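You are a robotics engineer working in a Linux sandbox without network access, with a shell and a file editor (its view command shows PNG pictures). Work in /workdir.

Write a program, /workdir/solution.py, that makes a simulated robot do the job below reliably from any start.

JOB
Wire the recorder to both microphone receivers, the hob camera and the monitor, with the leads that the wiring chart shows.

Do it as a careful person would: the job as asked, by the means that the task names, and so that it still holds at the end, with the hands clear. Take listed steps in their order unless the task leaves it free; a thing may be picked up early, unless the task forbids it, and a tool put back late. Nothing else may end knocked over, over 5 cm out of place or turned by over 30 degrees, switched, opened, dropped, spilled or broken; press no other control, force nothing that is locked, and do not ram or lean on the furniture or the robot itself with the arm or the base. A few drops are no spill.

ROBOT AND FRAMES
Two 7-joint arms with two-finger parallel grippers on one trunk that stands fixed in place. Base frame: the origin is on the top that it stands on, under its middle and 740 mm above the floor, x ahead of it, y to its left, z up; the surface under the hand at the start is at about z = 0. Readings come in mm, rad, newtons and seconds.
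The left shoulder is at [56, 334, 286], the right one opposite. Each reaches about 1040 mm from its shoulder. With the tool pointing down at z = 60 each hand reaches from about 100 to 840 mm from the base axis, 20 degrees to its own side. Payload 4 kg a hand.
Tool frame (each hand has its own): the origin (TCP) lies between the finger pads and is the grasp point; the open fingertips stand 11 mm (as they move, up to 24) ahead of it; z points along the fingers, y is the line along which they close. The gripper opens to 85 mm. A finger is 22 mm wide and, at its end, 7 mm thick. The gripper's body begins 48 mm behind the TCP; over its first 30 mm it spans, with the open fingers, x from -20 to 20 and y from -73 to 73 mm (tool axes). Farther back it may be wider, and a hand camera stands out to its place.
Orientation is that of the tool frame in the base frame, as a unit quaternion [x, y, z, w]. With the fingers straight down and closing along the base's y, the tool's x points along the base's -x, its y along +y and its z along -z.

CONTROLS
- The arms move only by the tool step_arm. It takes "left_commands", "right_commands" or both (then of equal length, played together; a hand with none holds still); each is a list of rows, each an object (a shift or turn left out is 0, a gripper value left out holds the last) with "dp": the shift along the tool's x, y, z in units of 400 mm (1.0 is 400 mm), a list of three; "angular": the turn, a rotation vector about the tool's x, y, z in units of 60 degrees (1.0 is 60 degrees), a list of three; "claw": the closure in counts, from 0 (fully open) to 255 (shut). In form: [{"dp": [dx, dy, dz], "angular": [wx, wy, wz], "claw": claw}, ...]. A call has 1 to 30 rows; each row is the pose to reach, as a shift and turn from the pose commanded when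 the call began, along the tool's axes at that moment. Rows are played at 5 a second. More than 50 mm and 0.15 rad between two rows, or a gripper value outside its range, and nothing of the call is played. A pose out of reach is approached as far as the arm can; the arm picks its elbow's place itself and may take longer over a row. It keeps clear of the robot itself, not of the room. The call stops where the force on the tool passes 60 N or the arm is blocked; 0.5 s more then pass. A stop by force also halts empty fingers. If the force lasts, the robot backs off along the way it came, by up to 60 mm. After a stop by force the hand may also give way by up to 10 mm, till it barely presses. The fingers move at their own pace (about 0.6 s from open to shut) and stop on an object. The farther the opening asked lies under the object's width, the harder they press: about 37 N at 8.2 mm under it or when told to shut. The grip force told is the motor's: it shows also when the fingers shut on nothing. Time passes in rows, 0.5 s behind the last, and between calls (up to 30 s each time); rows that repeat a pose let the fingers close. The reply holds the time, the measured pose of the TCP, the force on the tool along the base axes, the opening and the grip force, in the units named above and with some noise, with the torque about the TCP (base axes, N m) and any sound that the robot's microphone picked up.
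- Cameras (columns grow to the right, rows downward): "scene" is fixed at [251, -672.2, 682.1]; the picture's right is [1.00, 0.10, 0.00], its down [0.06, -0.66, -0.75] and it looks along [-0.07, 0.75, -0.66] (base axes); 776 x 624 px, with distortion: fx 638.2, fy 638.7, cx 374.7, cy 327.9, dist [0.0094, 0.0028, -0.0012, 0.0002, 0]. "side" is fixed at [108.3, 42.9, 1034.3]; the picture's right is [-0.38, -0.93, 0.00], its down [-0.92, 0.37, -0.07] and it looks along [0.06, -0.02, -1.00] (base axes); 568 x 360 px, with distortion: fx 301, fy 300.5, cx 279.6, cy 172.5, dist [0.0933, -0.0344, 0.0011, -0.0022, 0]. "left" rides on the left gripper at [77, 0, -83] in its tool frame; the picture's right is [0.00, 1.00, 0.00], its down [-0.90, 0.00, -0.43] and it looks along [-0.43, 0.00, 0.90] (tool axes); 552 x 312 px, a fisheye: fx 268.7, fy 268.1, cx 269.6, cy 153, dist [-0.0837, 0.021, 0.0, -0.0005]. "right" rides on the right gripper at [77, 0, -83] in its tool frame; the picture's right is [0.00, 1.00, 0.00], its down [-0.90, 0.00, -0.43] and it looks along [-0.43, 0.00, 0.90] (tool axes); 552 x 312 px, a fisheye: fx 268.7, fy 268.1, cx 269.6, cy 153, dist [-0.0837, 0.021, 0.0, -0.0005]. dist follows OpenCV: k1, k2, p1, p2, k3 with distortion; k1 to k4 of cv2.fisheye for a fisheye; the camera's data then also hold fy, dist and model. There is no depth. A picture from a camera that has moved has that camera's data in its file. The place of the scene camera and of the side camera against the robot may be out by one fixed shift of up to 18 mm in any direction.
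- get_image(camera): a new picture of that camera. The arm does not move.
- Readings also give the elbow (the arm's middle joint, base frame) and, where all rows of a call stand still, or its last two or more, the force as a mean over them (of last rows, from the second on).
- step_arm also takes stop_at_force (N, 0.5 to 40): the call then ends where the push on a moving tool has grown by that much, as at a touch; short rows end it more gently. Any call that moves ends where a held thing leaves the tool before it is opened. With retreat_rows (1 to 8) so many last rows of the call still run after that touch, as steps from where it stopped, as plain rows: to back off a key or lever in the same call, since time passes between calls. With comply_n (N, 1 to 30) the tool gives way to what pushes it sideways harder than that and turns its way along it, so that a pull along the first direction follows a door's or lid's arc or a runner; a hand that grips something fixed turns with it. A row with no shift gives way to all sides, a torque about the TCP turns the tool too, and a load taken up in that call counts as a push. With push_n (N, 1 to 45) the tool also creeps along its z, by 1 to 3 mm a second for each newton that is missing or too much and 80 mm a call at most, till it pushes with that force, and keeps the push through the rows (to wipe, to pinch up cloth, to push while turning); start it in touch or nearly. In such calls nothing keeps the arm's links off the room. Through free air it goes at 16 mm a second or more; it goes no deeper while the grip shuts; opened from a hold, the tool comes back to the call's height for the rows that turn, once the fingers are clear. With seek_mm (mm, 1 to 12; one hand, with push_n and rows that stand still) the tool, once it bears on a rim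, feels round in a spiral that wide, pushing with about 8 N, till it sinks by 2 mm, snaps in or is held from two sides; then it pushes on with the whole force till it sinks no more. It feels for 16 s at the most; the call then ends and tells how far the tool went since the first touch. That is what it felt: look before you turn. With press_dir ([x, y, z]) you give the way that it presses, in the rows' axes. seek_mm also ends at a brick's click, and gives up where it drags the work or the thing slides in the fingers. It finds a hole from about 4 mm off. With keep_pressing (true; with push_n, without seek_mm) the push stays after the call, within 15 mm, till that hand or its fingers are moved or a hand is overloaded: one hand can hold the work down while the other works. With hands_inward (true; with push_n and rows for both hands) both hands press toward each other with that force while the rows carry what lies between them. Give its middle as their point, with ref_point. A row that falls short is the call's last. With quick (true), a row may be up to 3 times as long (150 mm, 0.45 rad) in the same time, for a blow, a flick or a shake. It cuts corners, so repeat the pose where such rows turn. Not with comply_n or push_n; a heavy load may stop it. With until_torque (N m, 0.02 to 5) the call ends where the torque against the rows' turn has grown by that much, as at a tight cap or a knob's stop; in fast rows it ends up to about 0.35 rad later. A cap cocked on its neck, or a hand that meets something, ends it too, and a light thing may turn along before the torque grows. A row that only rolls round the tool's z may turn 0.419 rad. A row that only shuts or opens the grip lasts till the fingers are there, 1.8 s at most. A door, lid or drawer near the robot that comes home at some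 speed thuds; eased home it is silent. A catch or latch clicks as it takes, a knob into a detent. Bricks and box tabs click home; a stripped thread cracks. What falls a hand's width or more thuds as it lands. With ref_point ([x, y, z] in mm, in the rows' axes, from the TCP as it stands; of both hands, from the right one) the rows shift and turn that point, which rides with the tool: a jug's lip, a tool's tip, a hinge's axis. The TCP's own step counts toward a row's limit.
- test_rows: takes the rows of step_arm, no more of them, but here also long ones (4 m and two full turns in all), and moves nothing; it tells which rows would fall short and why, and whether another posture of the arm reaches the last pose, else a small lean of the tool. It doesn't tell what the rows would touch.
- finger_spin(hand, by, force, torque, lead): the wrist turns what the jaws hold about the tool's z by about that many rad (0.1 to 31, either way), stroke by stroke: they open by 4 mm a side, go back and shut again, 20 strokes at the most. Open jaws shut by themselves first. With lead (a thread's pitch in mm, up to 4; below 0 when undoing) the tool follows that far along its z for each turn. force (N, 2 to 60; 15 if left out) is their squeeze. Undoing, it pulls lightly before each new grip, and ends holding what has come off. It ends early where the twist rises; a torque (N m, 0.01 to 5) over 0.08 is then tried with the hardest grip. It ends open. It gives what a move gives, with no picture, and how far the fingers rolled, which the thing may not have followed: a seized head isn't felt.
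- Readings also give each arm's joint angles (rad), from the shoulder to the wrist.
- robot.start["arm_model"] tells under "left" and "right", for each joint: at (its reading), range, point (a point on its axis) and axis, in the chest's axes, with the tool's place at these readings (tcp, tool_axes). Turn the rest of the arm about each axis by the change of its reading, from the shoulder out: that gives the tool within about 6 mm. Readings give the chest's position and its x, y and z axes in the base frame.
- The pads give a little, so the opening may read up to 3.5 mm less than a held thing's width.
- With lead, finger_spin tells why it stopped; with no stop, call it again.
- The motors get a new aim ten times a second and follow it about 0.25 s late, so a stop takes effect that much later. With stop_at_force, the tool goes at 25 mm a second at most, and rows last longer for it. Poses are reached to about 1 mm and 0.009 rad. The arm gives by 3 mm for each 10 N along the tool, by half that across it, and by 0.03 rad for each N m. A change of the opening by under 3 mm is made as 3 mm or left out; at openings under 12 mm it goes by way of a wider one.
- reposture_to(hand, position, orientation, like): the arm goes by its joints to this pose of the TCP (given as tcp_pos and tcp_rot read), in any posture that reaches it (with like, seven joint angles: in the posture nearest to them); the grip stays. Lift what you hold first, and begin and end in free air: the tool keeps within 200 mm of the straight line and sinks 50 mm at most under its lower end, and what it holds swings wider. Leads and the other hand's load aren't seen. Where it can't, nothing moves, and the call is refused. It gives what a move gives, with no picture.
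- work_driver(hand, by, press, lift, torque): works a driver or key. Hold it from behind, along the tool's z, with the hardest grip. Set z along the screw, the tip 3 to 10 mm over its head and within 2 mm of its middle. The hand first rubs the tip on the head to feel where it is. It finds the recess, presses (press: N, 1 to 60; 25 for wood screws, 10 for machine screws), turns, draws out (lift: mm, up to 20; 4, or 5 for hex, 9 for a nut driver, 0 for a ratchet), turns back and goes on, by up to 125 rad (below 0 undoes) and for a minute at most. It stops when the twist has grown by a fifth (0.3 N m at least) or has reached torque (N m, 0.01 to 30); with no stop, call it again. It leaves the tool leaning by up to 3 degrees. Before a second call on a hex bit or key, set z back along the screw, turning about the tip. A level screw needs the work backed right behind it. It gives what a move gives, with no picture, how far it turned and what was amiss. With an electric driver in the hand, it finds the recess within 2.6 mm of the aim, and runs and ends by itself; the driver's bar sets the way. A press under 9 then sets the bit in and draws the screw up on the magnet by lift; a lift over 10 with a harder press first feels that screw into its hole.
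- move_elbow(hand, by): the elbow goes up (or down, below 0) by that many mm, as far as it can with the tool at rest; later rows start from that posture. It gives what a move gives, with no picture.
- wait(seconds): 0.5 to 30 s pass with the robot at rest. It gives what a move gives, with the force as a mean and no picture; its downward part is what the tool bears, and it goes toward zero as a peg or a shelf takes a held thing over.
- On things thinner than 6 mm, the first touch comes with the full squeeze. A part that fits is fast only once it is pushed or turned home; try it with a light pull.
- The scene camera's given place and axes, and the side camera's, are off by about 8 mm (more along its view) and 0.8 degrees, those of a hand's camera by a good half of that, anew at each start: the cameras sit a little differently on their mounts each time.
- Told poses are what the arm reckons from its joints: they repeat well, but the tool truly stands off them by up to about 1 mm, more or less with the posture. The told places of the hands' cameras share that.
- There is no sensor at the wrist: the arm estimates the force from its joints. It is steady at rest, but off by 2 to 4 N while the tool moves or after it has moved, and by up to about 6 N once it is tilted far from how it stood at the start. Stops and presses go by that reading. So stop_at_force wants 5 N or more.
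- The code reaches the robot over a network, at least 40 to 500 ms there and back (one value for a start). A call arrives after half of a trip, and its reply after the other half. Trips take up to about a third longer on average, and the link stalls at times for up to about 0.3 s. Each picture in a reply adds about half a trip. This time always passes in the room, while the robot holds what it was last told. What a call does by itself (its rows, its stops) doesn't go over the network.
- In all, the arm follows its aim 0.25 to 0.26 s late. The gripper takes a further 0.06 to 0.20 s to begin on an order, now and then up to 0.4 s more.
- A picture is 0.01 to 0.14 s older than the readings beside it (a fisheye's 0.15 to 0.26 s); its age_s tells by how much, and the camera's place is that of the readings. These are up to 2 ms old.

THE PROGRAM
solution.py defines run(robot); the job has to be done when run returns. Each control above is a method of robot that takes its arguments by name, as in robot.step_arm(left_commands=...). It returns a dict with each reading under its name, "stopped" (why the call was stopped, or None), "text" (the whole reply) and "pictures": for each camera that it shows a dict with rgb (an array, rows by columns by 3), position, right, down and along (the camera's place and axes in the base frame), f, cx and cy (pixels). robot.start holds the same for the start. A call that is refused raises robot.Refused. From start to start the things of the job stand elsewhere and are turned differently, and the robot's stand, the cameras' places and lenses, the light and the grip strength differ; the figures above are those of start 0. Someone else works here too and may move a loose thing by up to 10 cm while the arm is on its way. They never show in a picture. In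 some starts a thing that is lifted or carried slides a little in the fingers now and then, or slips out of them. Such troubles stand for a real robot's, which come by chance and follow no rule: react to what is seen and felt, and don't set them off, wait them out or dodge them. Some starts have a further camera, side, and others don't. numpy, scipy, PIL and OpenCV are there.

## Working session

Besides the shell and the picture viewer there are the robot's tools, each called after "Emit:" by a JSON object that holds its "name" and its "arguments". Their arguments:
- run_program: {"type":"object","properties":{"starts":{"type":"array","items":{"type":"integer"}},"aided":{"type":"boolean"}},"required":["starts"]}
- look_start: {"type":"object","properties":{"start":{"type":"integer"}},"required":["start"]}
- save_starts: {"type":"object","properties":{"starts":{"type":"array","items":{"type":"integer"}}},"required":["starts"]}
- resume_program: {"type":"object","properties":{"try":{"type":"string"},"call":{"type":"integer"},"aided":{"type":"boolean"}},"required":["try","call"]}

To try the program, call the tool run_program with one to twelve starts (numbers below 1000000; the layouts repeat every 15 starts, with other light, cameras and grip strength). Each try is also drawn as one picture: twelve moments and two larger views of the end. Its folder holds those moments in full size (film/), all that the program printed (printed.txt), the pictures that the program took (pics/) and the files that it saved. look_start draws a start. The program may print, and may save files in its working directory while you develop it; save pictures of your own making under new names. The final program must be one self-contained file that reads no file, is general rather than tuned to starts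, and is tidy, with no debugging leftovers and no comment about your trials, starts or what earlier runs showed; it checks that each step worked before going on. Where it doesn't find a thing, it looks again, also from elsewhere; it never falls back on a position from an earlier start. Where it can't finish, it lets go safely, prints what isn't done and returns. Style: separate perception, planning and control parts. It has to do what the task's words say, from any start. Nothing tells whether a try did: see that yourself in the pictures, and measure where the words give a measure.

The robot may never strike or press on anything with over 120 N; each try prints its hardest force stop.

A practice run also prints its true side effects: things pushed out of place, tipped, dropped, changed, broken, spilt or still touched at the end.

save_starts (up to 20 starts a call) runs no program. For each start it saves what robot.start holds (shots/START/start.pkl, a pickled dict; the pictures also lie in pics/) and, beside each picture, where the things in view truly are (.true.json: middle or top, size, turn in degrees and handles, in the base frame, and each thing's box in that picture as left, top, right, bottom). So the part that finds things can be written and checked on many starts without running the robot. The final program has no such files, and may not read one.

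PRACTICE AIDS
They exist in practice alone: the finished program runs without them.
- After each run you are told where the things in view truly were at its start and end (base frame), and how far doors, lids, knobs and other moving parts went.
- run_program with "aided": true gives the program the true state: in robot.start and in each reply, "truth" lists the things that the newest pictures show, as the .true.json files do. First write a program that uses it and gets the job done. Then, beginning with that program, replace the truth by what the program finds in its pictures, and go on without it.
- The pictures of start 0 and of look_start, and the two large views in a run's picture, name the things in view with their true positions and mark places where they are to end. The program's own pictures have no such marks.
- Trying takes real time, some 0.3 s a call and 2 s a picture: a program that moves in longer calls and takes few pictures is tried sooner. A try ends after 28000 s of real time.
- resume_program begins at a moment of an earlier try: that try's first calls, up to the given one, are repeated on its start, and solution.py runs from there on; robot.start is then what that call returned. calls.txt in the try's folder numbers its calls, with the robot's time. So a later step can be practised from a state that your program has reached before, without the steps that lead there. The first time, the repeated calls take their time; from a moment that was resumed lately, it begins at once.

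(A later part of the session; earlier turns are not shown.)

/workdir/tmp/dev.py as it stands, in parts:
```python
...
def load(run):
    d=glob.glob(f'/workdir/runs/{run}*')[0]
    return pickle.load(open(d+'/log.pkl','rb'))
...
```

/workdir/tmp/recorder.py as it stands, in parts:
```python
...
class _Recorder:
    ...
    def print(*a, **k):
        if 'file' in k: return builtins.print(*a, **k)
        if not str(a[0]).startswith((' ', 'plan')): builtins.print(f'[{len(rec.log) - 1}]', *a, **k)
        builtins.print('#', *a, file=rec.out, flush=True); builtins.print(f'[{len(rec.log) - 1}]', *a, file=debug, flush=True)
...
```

```bash
cd /workdir && cat src/3a_arm.py src/3b_views.py
```

```text
# ======================================================================================
# Planning: the arms and the room
# ======================================================================================

FINGERTIP = 23.5        # ahead of the TCP, at the openings used here
FINGER_HALF = 11
TRAVEL_OPENING = 45
CAMERA_ON_TOOL = shift(77, 0, -83) @ turn("y", -rad(25.5)) @ turn("z", np.pi / 2)


# Balls that fill the hand, in the tool frame: x, y when shut, share of the opening added to y, z, radius.
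FINGER_BALLS = [(sx * x, sy * y, sy * share, z, radius) for x, y, share, z, radius in (
    (7.5, 3.5, 0.5, 20, 3.6), (0, 3.5, 0.5, 20, 3.6), (7.5, 3.7, 0.5, 13, 3.8), (6.5, 5, 0.5, 4, 5),
    (5, 10, 0.5, -12, 9), (4, 21, 0.5, -27, 11), (5, 28, 0.5, -50, 12), (5, 44, 0.25, -72, 14),
    (0, 12, 0, -45, 20), (0, 15, 0, -80, 28))
    for sx in ((1, -1) if x else (1,)) for sy in (1, -1)]
WRIST_BALLS = [(0, 0, 0, -112, 40), (83, 0, 0, -97, 27), (52, 0, 0, -108, 18), (-42, 0, 0, -120, 20),
               *((62, y, 0, -160, 23) for y in (-28, 0, 28)), *((0, 0, 0, z, 47) for z in range(-150, -311, -40))]
HAND_BALLS = np.array(FINGER_BALLS + WRIST_BALLS, float)
HAND_RADII = HAND_BALLS[:, 4]
TIPS = slice(0, 10)
BULK = slice(14, None)


def hand_balls(poses, opening):
    """The middles of the hand's balls at tool poses; the opening may differ from pose to pose."""
    spread = np.asarray(opening, float)[..., None, None] * HAND_BALLS[:, 2:3] * [0, 1, 0]
    return place(poses, HAND_BALLS[:, [0, 1, 3]] + spread)


class ArmModel:
    """Kinematics of one arm. Every method takes whole arrays of postures or poses."""
    LINK_RADIUS = 50
    SWIVELS = rad([0, -25, 25, -50, 50])

    def __init__(self, start, side):
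        told = start["arm_model"][side]
        chest = np.array(start["chest position"], float)
        self.side = side
        self.limits = np.array(told["range"], float)
        self._set_axes(np.array(told["point"]) + chest, unit(np.array(told["axis"], float)))
        straight = self.links(-np.array(told["at"], float))
        self._set_axes(*self._joints(straight))
        self.tool = straight[-1] @ frame(told["tcp"] + chest, np.array(told["tool_axes"]).T)
        self.base, self.shoulder, self.elbow, self.wrist = self.points[[0, 1, 3, 5]]
        self.upper_arm = np.linalg.norm(self.elbow - self.shoulder)
        self.forearm = np.linalg.norm(self.wrist - self.elbow)
        self.wrist_on_tool = place(inverse(self.tool), [self.wrist])

    def _set_axes(self, points, axes):
        self.points, self.axes = points, axes
        self.twists = np.zeros((7, 4, 4))
        self.twists[:, :3, :3] = np.cross(np.eye(3), axes[:, None])
        self.twists[:, :3, 3] = np.cross(points, axes)

    def _joints(self, links):
        return place(links, self.points[:, None])[..., 0, :], (links[..., :3, :3] @ self.axes[..., None])[..., 0]

    def links(self, postures):
        angles = postures[..., None, None]
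        links = np.eye(4) + np.sin(angles) * self.twists + (1 - np.cos(angles)) * (self.twists @ self.twists)
        for joint in range(1, 7):
            links[..., joint, :, :] = links[..., joint - 1, :, :] @ links[..., joint, :, :]
        return links

    def pose(self, postures):
        return self.links(postures)[..., 6, :, :] @ self.tool

    def link_points(self, postures):
        """Points along the upper arm (the first seven) and the forearm."""
        joints = self._joints(self.links(postures))[0]
        return np.concatenate([np.linspace(joints[..., 1, :], joints[..., 3, :], 7, axis=-2),
                               np.linspace(joints[..., 3, :], joints[..., 5, :], 6, axis=-2)[..., 1:, :]], axis=-2)

    def joint_margin(self, postures):
        """How far the nearest joint is from its limit; the elbow's bend can't be shared, so needs less."""
        room = np.minimum(postures - self.limits[:, 0], self.limits[:, 1] - postures)
        return (room + np.array([0, 0, 0, 0.13, 0, 0, 0])).min(axis=-1)

    def reach_margin(self, poses):
        """How far inside the arm's reach the poses lie; below 0 they are too near or too far."""
        stretch = np.linalg.norm(place(poses, self.wrist_on_tool)[..., 0, :] - self.shoulder, axis=-1)
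        length = self.upper_arm + self.forearm
        return np.minimum(stretch - 0.335 * length, 0.99 * length - stretch)

    def in_reach(self, poses):
        return self.reach_margin(poses) > 0

    def settle(self, postures, poses, rounds=2):
        """The postures that reach the poses with the least joint motion, and whether they do."""
        for _ in range(rounds):
            links = self.links(postures)
            now = links[..., 6, :, :] @ self.tool
            points, axes = self._joints(links)
            error = np.concatenate([(poses[..., :3, 3] - now[..., :3, 3]) / 1000,
                                    np.cross(now[..., :3, :3], poses[..., :3, :3], axis=-2).sum(axis=-1) / 2], axis=-1)
            effect = np.concatenate([np.cross(axes, now[..., None, :3, 3] - points) / 1000, axes], axis=-1)
            pull = np.linalg.solve(np.swapaxes(effect, -1, -2) @ effect + 1e-5 * np.eye(6), error[..., None])
            step = (effect @ pull)[..., 0]
            postures = postures + np.clip(step, -0.5, 0.5)
        return postures, np.abs(step).max(axis=-1) < 0.08

    def follow(self, postures, paths):
        """The postures along paths (n, m, 4, 4) as the arm would take them, and whether it gets through."""
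        steps, sound = [], True
        for index in range(paths.shape[1]):
            postures, reached = self.settle(postures, paths[:, index])
            steps.append(postures)
            sound = sound & reached
        return np.stack(steps, axis=1), sound

    def postures_for(self, poses):
        """All postures for poses (n, 4, 4) with the elbow swivelled from its highest place.

        Gives the number of the pose, the swivel and the posture for each one that is in range.
        """
        index, swivel, shoulder_way, wrist_way = grid(np.arange(len(poses)), self.SWIVELS, (1, -1), (1, -1))
        poses = poses[index]
        reach = place(poses, self.wrist_on_tool)[:, 0] - self.shoulder
        stretch = np.linalg.norm(reach, axis=1, keepdims=True)
        along = reach / stretch
        across = unit(np.cross([0, 0, 1], along))
        outward = np.cos(swivel)[:, None] * np.cross(along, across) + np.sin(swivel)[:, None] * across
        cosine = np.clip((self.upper_arm ** 2 + stretch ** 2 - self.forearm ** 2)
                         / (2 * self.upper_arm * stretch), -1, 0.999)
        upper = cosine * along + np.sqrt(1 - cosine ** 2) * outward
        fore = unit(reach - self.upper_arm * upper)
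        hinge = unit(np.cross(upper, fore))
        upper_axes, fore_axes = (np.stack([np.cross(hinge, link), hinge, link], axis=-1) for link in (upper, fore))
        hand_axes = np.swapaxes(fore_axes, 1, 2) @ poses[:, :3, :3] @ self.tool[:3, :3].T
        bend = np.arccos((upper * fore).sum(axis=1))
        angles = np.column_stack([*self._zyz(upper_axes, shoulder_way), bend, *self._zyz(hand_axes, wrist_way)])
        postures, sound = self.settle(angles * np.sign(self.axes.sum(axis=1)), poses, rounds=4)
        postures = wrap(postures)
        sound &= self.joint_margin(postures) > 0.15
        return index[sound], swivel[sound], postures[sound]

    @staticmethod
    def _zyz(axes, way):
        return (np.arctan2(way * axes[:, 1, 2], way * axes[:, 0, 2]), way * np.arccos(np.clip(axes[:, 2, 2], -1, 1)),
                np.arctan2(way * axes[:, 2, 1], -way * axes[:, 2, 0]))


def block(x, y, top, half_x=0.0, half_y=0.0, radius=0.0, heading=0.0, bottom=-1000.0):
    """An upright obstacle: a rectangle grown by a radius, between two heights."""
    return x, y, top, half_x, half_y, radius, heading, bottom


def block_at(pose, start, end, half_width, top, **more):
    """A block that reaches from start to end along the x axis of a pose."""
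    x, y, _ = place(pose, [[(start + end) / 2, 0, 0]])[0]
    return block(x, y, top, (end - start) / 2, half_width, heading=heading_of(pose), **more)


def gap(blocks, centres, radii, most=60.0):
    """The least distance of a set of balls (..., n, 3) from the blocks, counted up to most."""
    least = np.full(centres.shape[:-1], most)
    radii = np.broadcast_to(radii, least.shape)
    x, y, z = np.moveaxis(centres, -1, 0)
    underside = z - radii - most
    for middle_x, middle_y, top, half_x, half_y, radius, heading, bottom in blocks:
        near = underside < top
        dx, dy, height = x[near] - middle_x, y[near] - middle_y, z[near]
        cos, sin = np.cos(heading), np.sin(heading)
        out_x, out_y = np.abs(cos * dx + sin * dy) - half_x, np.abs(cos * dy - sin * dx) - half_y
        beside = np.maximum(np.hypot(np.maximum(out_x, 0), np.maximum(out_y, 0)) - radius, 0)
        over = np.maximum(np.maximum(height - top, bottom - height), 0)
        least[near] = np.minimum(least[near], np.hypot(beside, over) - radii[near])
    return least.min(axis=-1)


class Room:
    """What stands fixed round the work: the robot's own mast and arms, the devices, the chart, the wall."""
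    BEHIND = ((140, 200), (210, 370), (390, 2000))      # from how far behind the sockets all is occupied, and how high
    CEILING = [block(0, 0, 2000, 2000, 2000, bottom=1000)]
    MAST = [block(0, 0, 47, radius=52), block(-23, 0, 115, 93, 30, bottom=86)] + [
        block(-0.2 * max(top - 150, 0), 0, top, radius=32 if top > 100 else 22, bottom=top - 100)
        for top in range(100, 1101, 100)]

    def __init__(self, arms):
        self.arms = arms
        self.devices = [block_at(shift(np.mean(SEARCH_RANGE)), depth, 900, 2000, top)
                        for depth, top in ((-30, 180), *self.BEHIND)]
        self.margins = []

    def set_devices(self, sockets):
        """Puts the devices where their sockets were found; all round them counts as occupied."""
        poses = {name: socket.pose for name, socket in sockets.items()}
        poses["recorder"] = blend(poses["MIC 1"], poses["MON"], 0.5)
        self.devices = [block_at(poses[name], *box) for name, boxes in DEVICE_BOXES.items() for box in boxes]
        self.devices += [block_at(poses["recorder"], depth, 900, 2000, top) for depth, top in self.BEHIND]
        sideways = [socket.pose[1, 3] for socket in sockets.values()]
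        self.margins = [block(0, y, 130, 2000, 1000) for y in (max(sideways) + 1230, min(sideways) - 1230)]

    @staticmethod
    def column(arm):
        x, y, _ = arm.base
        return [block(x, y, 220, radius=50), block(x, y, 350, radius=62, bottom=220)]

    def parked(self, side):
        """The upper arm stands upright over its column while an arm is parked."""
        x, y, _ = self.arms[side].base
        return [block(x, y, 780, radius=70, bottom=350)]

    def fixed(self):
        columns = [part for arm in self.arms.values() for part in self.column(arm)]
        return self.MAST + self.CEILING + self.devices + self.margins + columns

    def arm_blocks(self, side, posture):
        """An arm that stands still, as an obstacle to the other."""
        arm = self.arms[side]
        hand = place(arm.pose(posture), [(0, 0, z) for z in (-230, -150, -70, -20)])
        points = np.concatenate([arm.link_points(posture), hand])
        radii = [55] * (len(points) - 4) + [80] * 4
        return [block(x, y, z + r, radius=r, bottom=z - r) for (x, y, z), r in zip(points, radii)]

    def link_gap(self, side, postures, others):
        """How far the arm's links keep from the room, from other blocks, and from its own hand and column."""
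        arm = self.arms[side]
        points = arm.link_points(postures)
        foreign = self.MAST + self.devices + self.margins + others + self.column(self.arms[opposite(side)])
        hand = hand_balls(arm.pose(postures), TRAVEL_OPENING)[..., len(FINGER_BALLS) - 8:, None, :]
        own = np.linalg.norm(hand - points[..., None, :5, :], axis=-1).min(axis=-1) - HAND_RADII[len(FINGER_BALLS) - 8:]
        return np.minimum.reduce([gap(foreign, points, arm.LINK_RADIUS), own.min(axis=-1) - arm.LINK_RADIUS,
                                  gap(self.column(arm), points[..., 6:, :], arm.LINK_RADIUS),
                                  points[..., 2].min(axis=-1) - 150])


def opposite(side):
    return SIDES[1 - SIDES.index(side)]


class Router:
    """Finds postures for the empty hand and ways between them, well above the things on the table."""
    FLOOR = 62
    CLEARANCE = 12

    def __init__(self, room):
        self.room = room
        self.random = np.random.default_rng(0)

    def clearance(self, side, postures, others):
        hand = hand_balls(self.room.arms[side].pose(postures), TRAVEL_OPENING)
        return np.minimum.reduce([gap(self.room.fixed() + others, hand, HAND_RADII),
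                                  (hand[..., 2] - HAND_RADII).min(axis=-1) - self.FLOOR + self.CLEARANCE,
                                  self.room.link_gap(side, postures, others)])

    def best_posture(self, side, now, poses, costs, others):
        """The cheapest free posture for any of the poses, with its cost; the way there counts too."""
        arm = self.room.arms[side]
        reachable = arm.in_reach(poses)
        index, swivel, postures = arm.postures_for(poses[reachable])
        costs = costs[reachable][index] + 0.5 * np.abs(swivel) + travel_cost(now, postures)
        for chunk in np.array_split(np.argsort(costs), len(costs) // 100 + 1):
            free = chunk[self.clearance(side, postures[chunk], others) > 2 * self.CLEARANCE]
            if len(free):
                return costs[free[0]], postures[free[0]]
        return np.inf, None

    def route(self, side, start, goal, others):
        """Postures to pass through, on straight lines in joint space, ending with the goal."""
        limits = self.room.arms[side].limits
        at_ends = self.clearance(side, np.array([start, goal]), others)

        def is_free(first, second):
            way = np.linspace(first, second, int(np.abs(second - first).max() / 0.03) + 2)
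            from_ends = np.abs(way[:, None] - [start, goal]).max(axis=2)
            needed = np.minimum((at_ends - 1 + 20 * from_ends).min(axis=1), 2 * self.CLEARANCE)
            return (self.clearance(side, way, others) > needed).all()

        if is_free(start, goal):
            return [goal]
        for spread in (0.25, 0.5, 0.9, 1.4):
            nodes = start + self.random.uniform(-0.2, 1.2, (400, 1)).clip(0, 1) * (goal - start)
            nodes = np.clip(nodes + self.random.normal(0, spread, nodes.shape), limits[:, 0] + 0.1, limits[:, 1] - 0.1)
            nodes = np.vstack([start, goal, nodes[self.clearance(side, nodes, others) > 3 * self.CLEARANCE][:120]])
            way = self._search(nodes, is_free)
            if way:
                return way
        raise Setback(f"no free way for the {side} arm")

    @staticmethod
    def _search(nodes, is_free):
        """The shortest free way from node 0 to node 1; an edge is checked only once it is on a shortest way."""
        lengths = np.linalg.norm(nodes[:, None] - nodes, axis=2) ** 1.3 + 0.6
        checked = set()
        for _ in range(250):
            previous = csgraph.dijkstra(lengths, indices=0, return_predecessors=True)[1]
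            way = [1]
            while way[0] > 0:
                way.insert(0, previous[way[0]])
            if way[0] < 0:
                return None
            for edge in zip(way, way[1:]):
                if edge not in checked and not is_free(*nodes[list(edge)]):
                    lengths[edge] = lengths[edge[::-1]] = np.inf
                    break
                checked.add(edge)
            else:
                return list(nodes[way[1:]])
        return None


def travel_cost(now, postures):
    return 0.25 * np.abs(postures - now).max(axis=-1) + 0.05 * np.abs(postures - now).sum(axis=-1)


def looking_at(target, heading, tilt, distance):
    """Tool poses that show the target in the part of the picture that the fingers never hide."""
    ahead = (CAMERA_ON_TOOL @ turn("x", rad(10)) @ shift(z=distance))[..., :3, 3]
    return shift(*target) @ pointing_down(heading, tilt) @ shift(*np.moveaxis(-ahead, -1, 0))


def views(target, heading=0, tilt=25, distance=250):
    """Tool poses for a look at the target, near the one asked for (in degrees), with their costs."""
    more_heading, more_tilt, further = grid((0, -15, 15, -30, 30), (0, -10, 10, -20), (1, 1.2, 1.45, 1.7))
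    poses = looking_at(target, rad(heading + more_heading), rad(tilt + more_tilt), distance * further)
    return poses, np.abs(more_heading) / 12 + np.abs(more_tilt) / 8 + 8 * (further - 1)
```

```bash
cd /workdir && cat src/4_control.py
```

```text
# ======================================================================================
# Control
# ======================================================================================

class Refusal(Setback):
    """The robot turned a call down, and nothing moved."""


class Link:
    """The line to the robot, with its latest readings."""

    def __init__(self, robot):
        self.robot = robot
        self.reading = robot.start
        self.sounds = []        # a snap for each plug that went home, a pop for each that came out

    def ask(self, name, **arguments):
        try:
            return getattr(self.robot, name)(**arguments)
        except self.robot.Refused as refusal:
            raise Refusal(f"{name} was refused: {refusal}") from refusal

    def act(self, name, **arguments):
        self.reading = self.ask(name, **arguments)
        self.sounds += re.findall("snap|pop", str(self.reading.get("heard")))
        return self.reading


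class Hand:
    """One arm with its gripper and camera."""
    CLAW_COUNTS = ((0, 22, 38.4, 85.3), (255, 190, 140, 0))

    def __init__(self, link, side):
        self.link = link
        self.side = side
        self.camera = Camera(link.reading["pictures"][side], self.pose)

    def _read(self, name):
        return np.array(self.link.reading[f"{self.side}_{name}"], float)

    @property
    def pose(self):
        return frame(self._read("tcp_pos"), Rotation.from_quat(self._read("tcp_rot")).as_matrix())

    @property
    def posture(self):
        return self._read("joint angles")

    @property
    def width(self):
        return float(self._read("width"))

    def picture(self):
        self.link.act("wait", seconds=0.5)
        shot = self.link.ask("get_image", camera=self.side)["pictures"][self.side]
        return Picture(shot["rgb"], self.camera, self.pose)

    def _rows(self, poses, stride, start=None):
        """Rows of step_arm that pass through the poses, at most stride mm apart."""
        start = self.pose if start is None else start
        origin, rows = inverse(start), []
        for last, pose in zip([start, *poses], poses):
            distance, angle = separation(last, pose)
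            count = max(1, int(np.ceil(max(distance / stride, angle / 0.12))))
            for share in np.arange(1, count + 1) / count:
                step = origin @ blend(last, pose, share)
                spin = Rotation.from_matrix(step[:3, :3]).as_rotvec()
                rows.append({"dp": (step[:3, 3] / 400).tolist(), "angular": (spin / rad(60)).tolist()})
        return rows

    def _step(self, rows, **options):
        return self.link.act("step_arm", **{f"{self.side}_commands": rows}, **options)

    def can_glide(self, poses):
        rows = self._rows(poses, np.inf)[:30]
        return "fall short" not in self.link.ask("test_rows", **{f"{self.side}_commands": rows})["text"]

    def glide(self, poses, stride=35, **guard):
        """Moves the tool through the poses on straight lines and makes sure that it arrived."""
        poses = list(poses)
        while poses:
            count = max(n for n in range(1, len(poses) + 1) if n == 1 or len(self._rows(poses[:n], stride)) < 30)
            for way in (poses[:count], poses[count - 1:count]):
                rows = self._rows(way, stride)
                stopped = self._step(rows + rows[-1:], **guard)["stopped"]
                distance, angle = separation(self.pose, way[-1])
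                if stopped or distance < 3 and angle < 0.04:
                    break
            if stopped or distance > 5 or angle > 0.06:
                raise Setback(f"the {self.side} hand did not arrive ({stopped or f'{distance:.0f} mm short'})")
            poses = poses[count:]

    def feel(self, pose, force, stride=4):
        """Moves slowly toward the pose until something pushes back; tells whether it did.

        Where the tool falls short without a stop, its aim is taken back to where it is.
        """
        stride = max(stride, separation(self.pose, pose)[0] / 29)
        stopped = self._step(self._rows([pose], stride), stop_at_force=force)["stopped"]
        if not stopped and separation(self.pose, pose)[0] > 5:
            self._step(self._rows([self.pose], 20, start=pose))
        return bool(stopped)

    def seek(self, direction, tip, force):
        """Feels round for a hole and pushes into it. The tool gives way about the tip, a point in its own frame."""
        self._step([{}] * 10, push_n=force, seek_mm=5, press_dir=(self.pose[:3, :3].T @ direction).tolist(),
                   ref_point=tip.tolist())

    def open_to(self, width):
        """Sets the opening; 0 shuts the fingers on whatever is between them."""
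        self._step([{"claw": int(round(np.interp(width, *self.CLAW_COUNTS)))}] * 2)

    def repose(self, arm, way, stretch):
        """Goes through the postures by the joints, in stretches short enough to keep to the planned line."""
        for posture in way:
            count = int(np.ceil(np.abs(posture - self.posture).max() / stretch))
            for like in np.linspace(self.posture, posture, count + 1)[1:]:
                pose = arm.pose(like)
                orientation = Rotation.from_matrix(pose[:3, :3]).as_quat()
                stopped = self.link.act("reposture_to", hand=self.side, position=pose[:3, 3].tolist(),
                                        orientation=orientation.tolist(), like=like.tolist())["stopped"]
                if stopped or separation(self.pose, pose)[0] > 15:
                    raise Setback(f"the {self.side} arm did not arrive ({stopped or 'out of reach'})")


class Arms:
    """Moves one arm at a time through free air, with the other parked at its own side."""

    def __init__(self, robot):
        self.link = Link(robot)
        self.hands = {side: Hand(self.link, side) for side in SIDES}
        self.models = {side: ArmModel(robot.start, side) for side in SIDES}
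        self.room = Room(self.models)
        self.cameras = [block(x, y, z, bottom=z) for x, y, z in
                        (shot["position"] for name, shot in robot.start["pictures"].items() if name not in SIDES)]
        self.router = Router(self.room)
        self.parked = set()

    @property
    def working_hand(self):
        return self.hands[min(SIDES, key=self.change_cost)]

    def rise(self):
        """Lifts both hands off their starting places, up and away from the chart."""
        for hand in self.hands.values():
            x, _, z = hand.pose[:3, 3]
            hand.glide([shift(min(0, 380 - x), 0, max(0, 400 - z)) @ hand.pose], stride=45)
            hand.open_to(TRAVEL_OPENING)

    def _obstacle(self, side):
        return self.room.arm_blocks(side, self.hands[side].posture)

    def _travel(self, side, posture):
        hand, others = self.hands[side], self._obstacle(opposite(side))
        try:
            hand.repose(self.models[side], self.router.route(side, hand.posture, posture, others), stretch=0.7)
        except Refusal:
            hand.repose(self.models[side], self.router.route(side, hand.posture, posture, others), stretch=0.25)

    def park(self, side):
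        """Brings the hand out to the arm's own side, and away from the fixed cameras."""
        if side in self.parked:
            return
        x, y, _ = self.models[side].base
        forward, outward, heading = grid((-100, 0, 120, 240), (330, 240), rad(np.arange(0, 360, 30)))
        poses = shift(x + forward, y + np.sign(y) * outward, 400) @ pointing_down(heading, 0)
        hiding = 1 - gap(self.cameras, hand_balls(poses, TRAVEL_OPENING), HAND_RADII, most=150) / 150
        costs = 3 * hiding + (330 - outward) / 100 + np.abs(forward - 60) / 200
        others = self._obstacle(opposite(side))
        posture = self.router.best_posture(side, self.hands[side].posture, poses, costs, others)[1]
        if posture is None:
            raise Setback(f"no place to park the {side} arm")
        self._travel(side, posture)
        self.parked.add(side)

    def go(self, side, posture):
        self.park(opposite(side))
        self.parked.discard(side)
        self._travel(side, posture)
        return self.hands[side]

    def retire(self):
        """Leaves both hands well clear of the work."""
        for side in sorted(SIDES, key=lambda side: self.hands[side].pose[2, 3]):
            try:
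                self.park(side)
            except Setback as setback:
                print(f"The {side} arm stays where it is: {setback}.")

    def starts(self):
        """Each arm's posture, with what it costs to change over to that arm."""
        return {side: (hand.posture, self.change_cost(side)) for side, hand in self.hands.items()}

    def change_cost(self, side):
        return 1.0 if side in self.parked and opposite(side) not in self.parked else 0.0

    def look(self, poses, costs, sides=SIDES):
        """Takes a picture from the best of the tool poses that an arm can reach, or gives None."""
        options = [(*self.router.best_posture(side, self.hands[side].posture, poses, costs + self.change_cost(side),
                                              self.room.parked(opposite(side))), side) for side in sides]
        for _, posture, side in sorted(options, key=lambda option: option[0]):
            try:
                if posture is not None:
                    return self.go(side, posture).picture()
            except Setback as setback:
                print(f"No look with the {side} hand: {setback}.")
        return None


class Handling:
    """Carries out a move with one hand, which already hovers over its spot."""
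    SNAG = 11           # a pull of so many N on the cable ends a carry
    UNPLUG = 25         # the same while a plug is drawn out of its socket
    PUSH = 30           # on a plug that is to go home
    GIVE = 35           # the arm may have to aim so many mm beyond home to push that hard

    def __init__(self, hand, move):
        self.hand = hand
        self.move = move
        self.path = move.path
        self.taken = False
        self.felt_width = 0

    @property
    def holding(self):
        return self.taken and self.hand.width > 2

    def _check_hold(self, square=False):
        """Makes sure by their opening that the fingers hold the thing, and if asked that they hold it squarely."""
        under, over = self.move.leeway
        if not -under < self.hand.width - self.move.width < (1.8 if square else over):
            raise Setback(f"the fingers hold {self.hand.width:.1f} mm instead of {self.move.width:.1f} mm")

    def take(self):
        """Feels its way down to the table, shuts the fingers and makes sure of what they hold."""
        hand, grasp = self.hand, self.path[GRASP]
        hand.open_to(self.move.opening)
        if not hand.can_glide(self.path[:GRASP + 1]):
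            raise Setback("the hand can't reach down there")
        hand.glide(self.path[:ABOVE + 1], stride=25)
        height = hand.pose[2, 3] - grasp[2, 3] + 1.2 if hand.feel(shift(z=-5) @ grasp, force=6) else 0
        if height > 4.5:
            raise Setback(f"the fingers met something {height:.0f} mm too early")
        hand.glide([shift(z=height) @ grasp])
        hand.open_to(0)
        self.felt_width = hand.width
        self.path = shift(z=hand.pose[2, 3] - grasp[2, 3]) @ self.path
        self._check_hold()
        self.taken = True
        self._check_hold(square=bool(self.move.socket))

    def carry(self):
        """Goes along the path up to its last step."""
        pull = self.UNPLUG if self.move.plug.socket else self.SNAG
        self.hand.glide(self.path[GRASP + 1:-1], stride=22, stop_at_force=pull)
        self._check_hold()

    def lay_down(self):
        if self.hand.feel(self.path[-1], force=7) and self.hand.pose[2, 3] > self.path[-1][2, 3] + 6:
            raise Setback("something lies in the place that was to be free")

    def put_back(self, way):
        """Goes back as far as the cable lets it, and feels its way down from there."""
        try:
            self.hand.glide(way[:-1], stride=22, stop_at_force=self.SNAG)
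        finally:
            self.hand.feel(shift(z=way[-1][2, 3] - self.hand.pose[2, 3]) @ self.hand.pose, force=7)

    def plug_in(self, socket):
        """From just before the socket's mouth, feels the plug in and pushes till it snaps home."""
        hand, plug, home = self.hand, self.move.plug, self.path[-1]
        seat = socket.pose @ shift(-BODY_HALF)
        stand_off = socket.shape.tip_length + STAND_OFF
        picture = hand.picture()
        ahead = find_along(picture, plug.colour, plug.shape, seat @ shift(-stand_off), np.arange(-14, 14.1, 0.5))
        if ahead is None or abs(ahead) > 10:
            raise Setback("the plug has shifted in the fingers")
        if sleeve_darkness(picture, seat @ shift(ahead - stand_off)) < 0.1:
            raise Setback("the plug is back to front")
        for _ in range(3):
            depth = self._push_home(socket, home)
            if depth is None:
                return
            jammed = hand.pose
            if depth > 4:
                home = straightened(home, jammed, socket)
            outward = -seat[:3, 0]
            hand.glide([shift(*((depth + 8) * outward)) @ jammed, shift(*(stand_off * outward)) @ home], stride=6)
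            self._check_hold(square=True)
        raise Setback("the plug did not go home")

    def _push_home(self, socket, home):
        """Gives None once the plug has snapped in, else how deep its tip got."""
        hand, inward, length = self.hand, socket.pose[:3, 0], socket.shape.tip_length
        heard_before = len(hand.link.sounds)

        def snapped():
            return "snap" in hand.link.sounds[heard_before:]

        def depth():
            return length + (hand.pose[:3, 3] - home[:3, 3]) @ inward

        touched = hand.feel(shift(*(8 * inward)) @ home, force=7) or snapped()
        if touched and not snapped() and depth() < 9:
            hand.seek(inward, place(inverse(home) @ socket.pose, [[length, 0, 0]])[0], self.PUSH)
            if snapped():
                return None
        if touched and depth() > 2:
            hand.feel(shift(*((length - depth() + self.GIVE) * inward)) @ hand.pose, self.PUSH, stride=2)
        return None if snapped() else depth()

    def let_go(self):
        """Opens the fingers and draws them out upward between their pads' planes, then also away from the devices."""
        hand = self.hand
        hand.open_to(max(hand.width + 10, self.move.release if self.taken else self.move.opening))
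        closing = hand.pose[:3, 1]
        clear = shift(*(28 * unit(np.array([0, 0, 1]) - closing[2] * closing))) @ hand.pose
        back = 15 if self.move.socket and clear[2, 3] > self.path[-1][2, 3] + 15 else 0
        hand.glide([clear, shift(-back, 0, max(125 - clear[2, 3], 25)) @ clear])
        hand.open_to(TRAVEL_OPENING)
```

```bash
cd /workdir && awk '{printf "%s:%s:%s ", $1,$2,substr($4,1,4)} END{print ""}' runs/029_start179/calls.txt | fold -w 200; python3 - <<'E'
import json,glob
for f in sorted(glob.glob('runs/029_start179/pics/*.json')):
    d=json.load(open(f))
    print(f.split('/')[-1], [round(v) for v in d['position']], [round(v,2) for v in d['along']])
E
```

```text
1:1.6:step 2:3.0:step 3:4.5:step 4:5.9:step 5:8.0:repo 6:10.0:repo 7:12.1:repo 8:14.4:repo 9:16.7:repo 10:17.8:wait 11:17.9:get_ 12:20.3:repo 13:22.4:repo 14:24.4:repo 15:26.6:repo 16:28.8:repo 17:30.
9:repo 18:32.1:wait 19:32.2:get_ 20:34.5:repo 21:36.5:repo 22:37.7:wait 23:37.8:get_ 24:39.7:repo 25:40.8:wait 26:40.9:get_ 27:43.7:repo 28:46.4:repo 29:48.9:repo 30:50.0:wait 31:50.2:get_ 32:53.1:rep
o 33:55.9:repo 34:57.0:wait 35:57.1:get_ 36:59.6:repo 37:61.8:repo 38:64.0:repo 39:66.2:repo 40:68.2:repo 41:70.4:repo 42:71.5:wait 43:71.6:get_ 44:73.5:repo 45:74.6:wait 46:74.7:get_ 47:77.3:repo 48:
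79.8:repo 49:82.5:repo 50:83.6:wait 51:83.7:get_ 52:86.1:repo 53:88.1:repo 54:90.1:repo 55:91.3:wait 56:91.4:get_ 57:94.8:repo 58:97.1:repo 59:99.8:repo 60:102.2:repo 61:104.5:repo 62:106.8:repo 63:10
7.9:wait 64:108.0:get_ 65:113.0:repo 66:115.5:repo 67:118.1:repo 68:119.2:wait 69:119.4:get_ 70:122.2:step 71:122.3:test 72:124.2:step 73:126.2:step 74:127.3:step 75:128.5:step 76:136.4:step 77:137.6:
wait 78:137.7:get_ 79:140.1:step 80:146.1:step 81:147.3:step 82:148.7:step 83:149.9:step 84:152.4:repo 85:154.9:repo 86:157.4:repo 87:160.1:repo 88:161.2:wait 89:161.3:get_ 90:164.2:repo 91:165.3:wait
 92:165.4:get_ 93:168.7:repo 94:169.8:wait 95:169.9:get_ 96:174.0:repo 97:177.0:repo 98:179.7:repo 99:183.1:repo 100:185.7:repo 101:188.6:repo 102:189.7:wait 103:189.9:get_ 104:192.0:step 105:192.1:te
st 106:194.1:step 107:196.2:step 108:197.2:step 109:198.7:step 110:204.2:step 111:205.3:step 112:206.8:step 113:208.0:step 114:209.6:step 115:210.8:step 116:213.4:repo 117:215.9:repo 118:218.5:repo 11
9:219.6:wait 120:219.7:get_ 121:222.9:repo 122:224.0:wait 123:224.1:get_ 124:227.9:repo 125:230.2:repo 126:232.6:repo 127:233.7:wait 128:233.8:get_ 129:236.3:step 130:236.4:test 131:238.3:step 132:240
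.3:step 133:241.3:step 134:242.6:step 135:261.6:step 136:262.7:wait 137:262.9:get_ 138:265.1:step 139:269.2:step 140:270.4:step 141:271.9:step 142:273.1:step 143:274.8:repo 144:276.5:repo 145:277.6:wa
it 146:277.8:get_ 147:280.1:repo 148:281.2:wait 149:281.4:get_ 150:284.1:repo 151:286.0:repo 152:287.1:wait 153:287.3:get_ 154:291.8:repo 155:294.5:repo 156:295.6:wait 157:295.8:get_ 158:298.4:step 15
9:298.5:test 160:300.3:step 161:302.3:step 162:303.4:step 163:304.8:step 164:313.5:step 165:314.7:wait 166:314.8:get_ 167:317.4:step 168:323.2:step 169:324.9:step 170:326.3:step 171:327.3:step 172:328
.6:step 173:330.2:repo 174:331.9:repo 175:333.0:wait 176:333.2:get_ 177:335.4:repo 178:336.6:wait 179:336.7:get_ 180:340.0:repo 181:341.1:wait 182:341.3:get_ 183:345.7:repo 184:348.4:repo 185:349.5:wa
it 186:349.7:get_ 187:355.0:repo 188:356.1:wait 189:356.2:get_ 190:359.1:step 191:359.2:test 192:361.1:step 193:362.9:step 194:363.9:step 195:365.4:step 196:373.4:step 197:374.5:wait 198:374.6:get_ 19
9:377.1:step 200:382.8:step 201:384.0:step 202:385.4:step 203:386.6:step 204:388.4:repo 205:389.5:wait 206:389.6:get_ 207:391.4:repo 208:394.4:repo 209:396.5:repo 210:398.5:repo 211:400.7:repo 212:403
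.7:repo 213:405.8:repo 214:407.8:repo 215:409.8:repo 216:410.9:wait 217:411.1:get_ 218:414.4:repo 219:416.4:repo 220:417.5:wait 221:417.6:get_ 222:422.7:repo 223:424.7:repo 224:425.9:wait 225:426.0:ge
t_ 226:428.7:step 227:428.8:test 228:430.7:step 229:432.5:step 230:433.5:step 231:435.5:step 232:442.1:step 233:444.4:step 234:445.6:step 235:447.2:step 236:448.4:step 237:450.9:repo 238:452.0:wait 23
9:452.1:get_ 240:454.8:repo 241:456.7:repo 242:457.8:wait 243:458.0:get_ 244:461.7:repo 245:463.9:repo 246:466.6:repo 247:467.7:wait 248:467.9:get_ 249:469.9:step 250:470.0:test 251:471.9:step 252:473
.9:step 253:474.9:step 254:476.2:step 255:489.1:step 256:490.2:wait 257:490.4:get_ 258:492.3:step 259:496.6:step 260:497.8:step 261:499.2:step 262:500.4:step 263:502.2:repo 264:503.3:wait 265:503.5:ge
t_ 266:505.6:repo 267:506.7:wait 268:506.9:get_ 269:509.3:repo 270:511.2:repo 271:512.3:wait 272:512.5:get_ 273:515.7:repo 274:517.9:repo 275:519.0:wait 276:519.2:get_ 277:521.1:step 278:521.2:test 27
9:523.0:step 280:525.1:step 281:526.1:step 282:527.5:step 283:540.5:step 284:541.6:wait 285:541.7:get_ 286:543.9:step 287:554.9:step 288:556.2:step 289:557.6:step 290:558.8:step 291:560.6:repo 292:561
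.7:wait 293:561.9:get_ 294:564.5:repo 295:565.6:wait 296:565.7:get_ 297:568.5:repo 298:569.6:wait 299:569.7:get_ 300:573.4:repo 301:576.1:repo 302:577.2:wait 303:577.4:get_ 304:579.5:step 305:579.6:te
st 306:581.4:step 307:583.4:step 308:584.4:step 309:585.8:step 310:597.9:step 311:599.1:wait 312:599.2:get_ 313:601.2:step 314:605.4:step 315:606.6:step 316:608.1:step 317:609.3:step 318:611.0:repo 31
9:612.1:wait 320:612.3:get_ 321:615.0:repo 322:616.1:wait 323:616.2:get_ 324:618.8:repo 325:619.9:wait 326:620.0:get_ 327:627.7:repo 328:630.0:repo 329:632.6:repo 330:633.8:wait 331:633.9:get_ 332:636
.0:step 333:636.1:test 334:637.9:step 335:640.0:step 336:641.0:step 337:642.5:step 338:649.4:step 339:650.8:step 340:652.2:step 341:653.7:step 342:654.9:step 343:657.4:repo 344:659.2:repo 345:661.1:re
po 346:662.2:wait 347:662.4:get_ 348:665.0:repo 349:666.1:wait 350:666.2:get_ 351:671.9:repo 352:674.7:repo 353:677.5:repo 354:680.3:repo 355:681.4:wait 356:681.6:get_ 357:685.9:step 358:686.0:test 35
9:687.9:step 360:689.7:step 361:690.7:step 362:692.4:step 363:697.1:step 364:699.3:step 365:700.6:step 366:702.2:step 367:703.6:step 368:706.3:repo 369:708.9:repo 370:711.5:repo 371:714.2:repo 372:715
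.3:wait 373:715.5:get_ 374:718.2:repo 375:719.3:wait 376:719.4:get_ 377:722.2:repo 378:724.2:repo 379:725.4:wait 380:725.5:get_ 381:727.5:step 382:727.6:test 383:729.4:step 384:731.5:step 385:732.5:st
ep 386:734.0:step 387:741.0:step 388:742.1:wait 389:742.2:get_ 390:744.3:step 391:749.9:step 392:751.1:step 393:752.5:step 394:753.8:step 395:755.1:repo 396:756.2:wait 397:756.4:get_ 398:757.9:repo 39
9:760.3:repo 400:761.5:wait 401:761.6:get_ 402:764.2:repo 403:765.8:repo 404:766.9:wait 405:767.0:get_ 406:769.5:repo 407:771.6:repo 408:773.9:repo 409:776.1:repo 410:777.2:wait 411:777.4:get_ 412:779
.8:repo 413:782.1:repo 414:784.6:repo 
000_left.json [384, 289, 353] [0.43, 0.0, -0.9]
000_right.json [370, -108, 410] [0.43, -0.0, -0.9]
000_scene.json [-216, 470, 764] [0.45, -0.52, -0.72]
000_side.json [-136, 137, 1329] [0.25, -0.08, -0.96]
014_right.json [126, -169, 272] [0.77, -0.0, -0.64]
024_left.json [126, 170, 270] [0.77, 0.0, -0.64]
029_left.json [170, 72, 188] [0.71, 0.5, -0.5]
032_left.json [160, 131, 176] [0.84, 0.23, -0.5]
039_left.json [220, 240, 240] [0.53, -0.37, -0.76]
044_left.json [171, -11, 349] [0.99, 0.0, -0.17]
054_right.json [170, -55, 190] [0.71, -0.5, -0.49]
058_right.json [159, -115, 178] [0.84, -0.22, -0.5]
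064_right.json [221, -224, 242] [0.53, 0.37, -0.76]
071_right.json [82, 56, 386] [0.43, 0.0, -0.9]
081_left.json [151, 255, 397] [0.26, 0.0, -0.96]
088_left.json [228, -74, 209] [0.12, 0.33, -0.94]
099_left.json [323, 38, 150] [-0.36, 0.0, -0.93]
112_left.json [222, 38, 208] [0.65, 0.01, -0.76]
116_left.json [82, 77, 384] [0.43, 0.0, -0.9]
119_left.json [82, -123, 384] [0.43, 0.0, -0.9]
129_right.json [287, 244, 190] [-0.03, -0.58, -0.81]
149_right.json [83, 66, 386] [0.43, -0.0, -0.9]
152_right.json [83, -135, 387] [0.43, 0.0, -0.9]
158_right.json [246, 66, 198] [-0.0, -0.5, -0.86]
169_right.json [170, 323, 135] [0.5, 0.22, -0.83]
179_right.json [224, 347, 210] [0.65, 0.0, -0.76]
182_right.json [151, 205, 399] [0.27, -0.0, -0.96]
186_right.json [83, 5, 387] [0.43, -0.0, -0.91]
191_right.json [237, 218, 182] [0.21, -0.61, -0.76]
201_right.json [149, 205, 120] [0.65, 0.2, -0.74]
212_right.json [224, 226, 210] [0.65, 0.0, -0.76]
215_right.json [87, 176, 386] [0.41, 0.11, -0.9]
218_right.json [83, 3, 386] [0.43, 0.0, -0.9]
223_right.json [210, 243, 198] [0.11, -0.49, -0.86]
226_right.json [235, 275, 182] [-0.03, -0.65, -0.76]
236_right.json [154, 87, 124] [0.65, -0.0, -0.76]
244_right.json [221, 86, 207] [0.64, -0.0, -0.77]
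256_left.json [83, -31, 385] [0.43, -0.0, -0.9]
261_left.json [150, -230, 397] [0.27, 0.0, -0.96]
265_left.json [191, -96, 195] [0.5, -0.16, -0.85]
280_left.json [82, -28, 384] [0.43, -0.0, -0.9]
284_left.json [150, -227, 397] [0.27, 0.0, -0.96]
290_left.json [181, -206, 196] [-0.0, 0.51, -0.86]
299_left.json [189, -311, 137] [0.5, 0.0, -0.86]
308_left.json [202, -310, 241] [0.65, -0.0, -0.76]
311_left.json [151, -216, 397] [0.27, -0.0, -0.96]
315_left.json [82, -16, 384] [0.43, -0.0, -0.9]
320_left.json [172, -282, 202] [0.22, 0.37, -0.9]
329_left.json [198, -10, 142] [0.43, 0.0, -0.9]
338_left.json [222, -11, 208] [0.65, 0.0, -0.76]
341_left.json [82, 72, 384] [0.43, -0.0, -0.9]
344_left.json [82, -128, 384] [0.43, -0.0, -0.9]
348_left.json [111, -135, 189] [0.21, 0.54, -0.82]
358_left.json [190, -186, 138] [0.51, -0.0, -0.86]
366_left.json [194, -186, 188] [0.77, 0.0, -0.64]
370_left.json [82, -126, 384] [0.43, 0.0, -0.9]
373_left.json [81, 75, 384] [0.43, 0.0, -0.9]
378_left.json [59, -154, 202] [0.13, 0.41, -0.9]
395_left.json [82, -117, 384] [0.43, 0.0, -0.9]
398_left.json [82, 83, 384] [0.43, 0.0, -0.9]
404_left.json [233, -71, 202] [-0.38, 0.21, -0.9]
422_left.json [82, -143, 384] [0.43, 0.0, -0.9]
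425_left.json [82, 56, 385] [0.43, 0.0, -0.9]
430_left.json [135, -155, 189] [0.49, 0.31, -0.82]
439_left.json [182, -57, 130] [0.58, -0.0, -0.82]
447_left.json [222, -58, 208] [0.64, -0.0, -0.77]
452_left.json [195, -248, 253] [0.65, -0.0, -0.76]
456_left.json [204, 14, 238] [0.65, -0.0, -0.76]
462_left.json [217, 286, 218] [0.65, 0.0, -0.76]
```

```bash
cd /workdir && cp solution.py tmp/final_v7.py && cat > solution.py <<'E'
def run(robot):
    s = robot.start
    print({k: v for k, v in s.items() if k not in ("pictures", "arm_model", "text")})
    print(s.get("text"))
    r = robot.wait(seconds=0.5)
    print(r["text"])
    for c in ("scene", "side", "right"):
        robot.get_image(camera=c)
E
```

```text
(no output)
```

Emit:
{"name": "resume_program", "arguments": {"try": "029_start179", "call": 207}}

```text
start 179: the program ran to its end; ended at 393 s after 4 calls; force stops 1, the hardest at 70 N; side effects: none; picture: runs/030_start179/film.png
truly, at the start (base frame, mm): blue lead middle [286.0, 117.0, 4.0]; blue jack plug middle [290.0, -43.0, 8.0], turned 160.0 degrees; blue jack plug middle [245.0, -26.0, 8.0], turned 160.0 degrees; red lead middle [255.0, 255.0, 3.0]; red jack plug middle [275.0, 99.0, 8.0], turned 179.0 degrees; red jack plug middle [227.0, 100.0, 8.0], turned 179.0 degrees; yellow lead middle [243.0, -272.0, 3.0]; yellow video plug middle [291.0, -132.0, 6.0], turned -9.0 degrees; yellow video plug middle [244.0, -125.0, 6.0], turned -9.0 degrees; green lead middle [73.0, -162.0, 3.0]; green video plug middle [150.0, -36.0, 6.0], turned -22.0 degrees; green video plug middle [105.0, -18.0, 6.0], turned -22.0 degrees; wiring chart middle [618.0, 26.0, 178.0], turned -88.0 degrees
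truly, at the end (base frame, mm): blue lead middle [272.0, 163.0, 61.0]; blue jack plug middle [313.0, 345.0, 42.0], turned -90.0 degrees; blue jack plug middle [313.0, 39.0, 42.0], turned -90.0 degrees; red lead middle [165.0, 173.0, 17.0]; red jack plug middle [313.0, 225.0, 42.0], turned -90.0 degrees; red jack plug middle [313.0, 87.0, 42.0], turned -90.0 degrees; yellow lead middle [243.0, -272.0, 3.0]; yellow video plug middle [291.0, -132.0, 6.0], turned -9.0 degrees; yellow video plug middle [244.0, -125.0, 6.0], turned -9.0 degrees; green lead middle [73.0, -162.0, 3.0]; green video plug middle [150.0, -36.0, 6.0], turned -22.0 degrees; green video plug middle [105.0, -18.0, 6.0], turned -22.0 degrees; wiring chart middle [618.0, 26.0, 178.0], turned -88.0 degrees
08], 'left_width': 45.2, 'left_gripper_force': 0.1, 'left_joint angles': [0.236, -0.312, 1.431, 1.552, 0.307, 1.632, 1.733], 'left_elbow': [-56.9, 369.1, 688.0], 'right_tcp_pos': [251.5, 43.7, 200.2], 'right_tcp_rot': [0.018, 0.997, 0.016, 0.069], 'right_wrist_force': [-0.7, -1.3, 1.9], 'right_torque': [0.17, 0.03, 0.03], 'right_width': 44.8, 'right_gripper_force': 0.5, 'right_joint angles': [1.14, 0.328, -0.054, 1.845, 0.173, 0.897, 1.813], 'right_elbow': [121.1, -209.9, 684.0], 'chest position': [0.0, -0.0, 285.9], 'chest axes': [[1.0, -0.0001, 0.0], [0.0001, 1.0, 0.0], [0.0, 0.0, 1.0]], 'stops so far': '1, the hardest at 70 N', 'stopped (right hand)': 'the force on the tool passed its limit at 70 N (the readings are from after the stop); the commanded pose is now the measured one'}
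clock: 391.4
left_tcp_pos: [60.9, 659.9, 399.8]
left_tcp_rot: [0.966, -0.26, 0.002, 0.0]
left_wrist_force: [1.1, 0.6, 1.9]
left_torque: [-0.19, 0.16, 0.08]
left_width: 45.2
left_gripper_force: 0.1
left_joint angles: [0.236, -0.312, 1.431, 1.552, 0.307, 1.632, 1.733]
left_elbow: [-56.9, 369.1, 688.0]
right_tcp_pos: [251.5, 43.7, 200.2]
right_tcp_rot: [0.018, 0.997, 0.016, 0.069]
right_wrist_force: [-0.7, -1.3, 1.9]
right_torque: [0.17, 0.03, 0.03]
right_width: 44.8
right_gripper_force: 0.5
right_joint angles: [1.14, 0.328, -0.054, 1.845, 0.173, 0.897, 1.813]
right_elbow: [121.1, -209.9, 684.0]
chest position: [0.0, -0.0, 285.9]
chest axes: [[1.0, -0.0001, 0.0], [0.0001, 1.0, 0.0], [0.0, 0.0, 1.0]]
stops so far: 1, the hardest at 70 N
stopped (right hand): the force on the tool passed its limit at 70 N (the readings are from after the stop); the commanded pose is now the measured one
clock: 392.5
left_tcp_pos: [60.8, 660.1, 399.7]
left_tcp_rot: [0.966, -0.26, 0.002, 0.0]
left_wrist_force: [1.2, 0.6, 1.9]
left_mean force: [1.14, 0.62, 1.86]
left_torque: [-0.19, 0.19, 0.07]
left_width: 45.2
left_gripper_force: 0.0
left_joint angles: [0.236, -0.312, 1.431, 1.552, 0.307, 1.632, 1.733]
left_elbow: [-56.9, 369.1, 688.0]
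right_tcp_pos: [250.1, 42.6, 197.3]
right_tcp_rot: [0.017, 0.997, 0.004, 0.072]
right_wrist_force: [0.6, 0.5, 0.9]
right_mean force: [0.59, 0.48, 0.86]
right_torque: [-0.04, 0.16, -0.01]
right_width: 41.6
right_gripper_force: 0.2
right_joint angles: [1.154, 0.342, -0.052, 1.834, 0.188, 0.918, 1.794]
right_elbow: [122.0, -204.0, 682.1]
chest position: [0.0, 0.1, 285.9]
chest axes: [[1.0, 0.0, 0.0], [0.0, 1.0, 0.0], [0.0, 0.0, 1.0]]
stops so far: 1, the hardest at 70 N
```

```bash
cd /workdir && cp tmp/final_v7.py solution.py && ls runs/030_start179/pics runs/030_start179/film; head -c 1200 runs/030_start179/printed.txt; cat runs/029_start179/pics/244_right.json
```

```text
runs/030_start179/film:
00_0s.png
01_24s.png
02_44s.png
03_68s.png
04_91s.png
05_113s.png
06_146s.png
07_174s.png
08_218s.png
09_276s.png
10_330s.png
11_393s.png

runs/030_start179/pics:
248_scene.json
248_scene.png
249_side.json
249_side.png
250_right.json
250_right.png
{'stopped': 'stopped (right hand): the force on the tool passed its limit at 70 N (the readings are from after the stop); the commanded pose is now the measured one', 'clock': 391.4, 'left_tcp_pos': [60.9, 659.9, 399.8], 'left_tcp_rot': [0.966, -0.26, 0.002, 0.0], 'left_wrist_force': [1.1, 0.6, 1.9], 'left_torque': [-0.19, 0.16, 0.08], 'left_width': 45.2, 'left_gripper_force': 0.1, 'left_joint angles': [0.236, -0.312, 1.431, 1.552, 0.307, 1.632, 1.733], 'left_elbow': [-56.9, 369.1, 688.0], 'right_tcp_pos': [251.5, 43.7, 200.2], 'right_tcp_rot': [0.018, 0.997, 0.016, 0.069], 'right_wrist_force': [-0.7, -1.3, 1.9], 'right_torque': [0.17, 0.03, 0.03], 'right_width': 44.8, 'right_gripper_force': 0.5, 'right_joint angles': [1.14, 0.328, -0.054, 1.845, 0.173, 0.897, 1.813], 'right_elbow': [121.1, -209.9, 684.0], 'chest position': [0.0, -0.0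, 285.9], 'chest axes': [[1.0, -0.0001, 0.0], [0.0001, 1.0, 0.0], [0.0, 0.0, 1.0]], 'stops so far': '1, the hardest at 70 N', 'stopped (right hand)': 'the force on the tool passed its limit at 70 N (the readings are from after the stop); the commanded pose is now the measured one'}
clock: 391.4
left_tcp_pos: [60.9, 659.9, 399.8]
left_tcp_rot: [0.966, -{"position": [221.2, 86.0, 207.3], "right": [0.0064, 1.0, 0.0023], "down": [0.767, -0.0064, 0.6416], "along": [0.6416, -0.0023, -0.767], "f": 268.7, "cx": 269.6, "cy": 153.0, "fy": 268.1, "dist": [-0.0837, 0.021, 0.0, -0.0005], "model": "fisheye", "age_s": 0.245}
```

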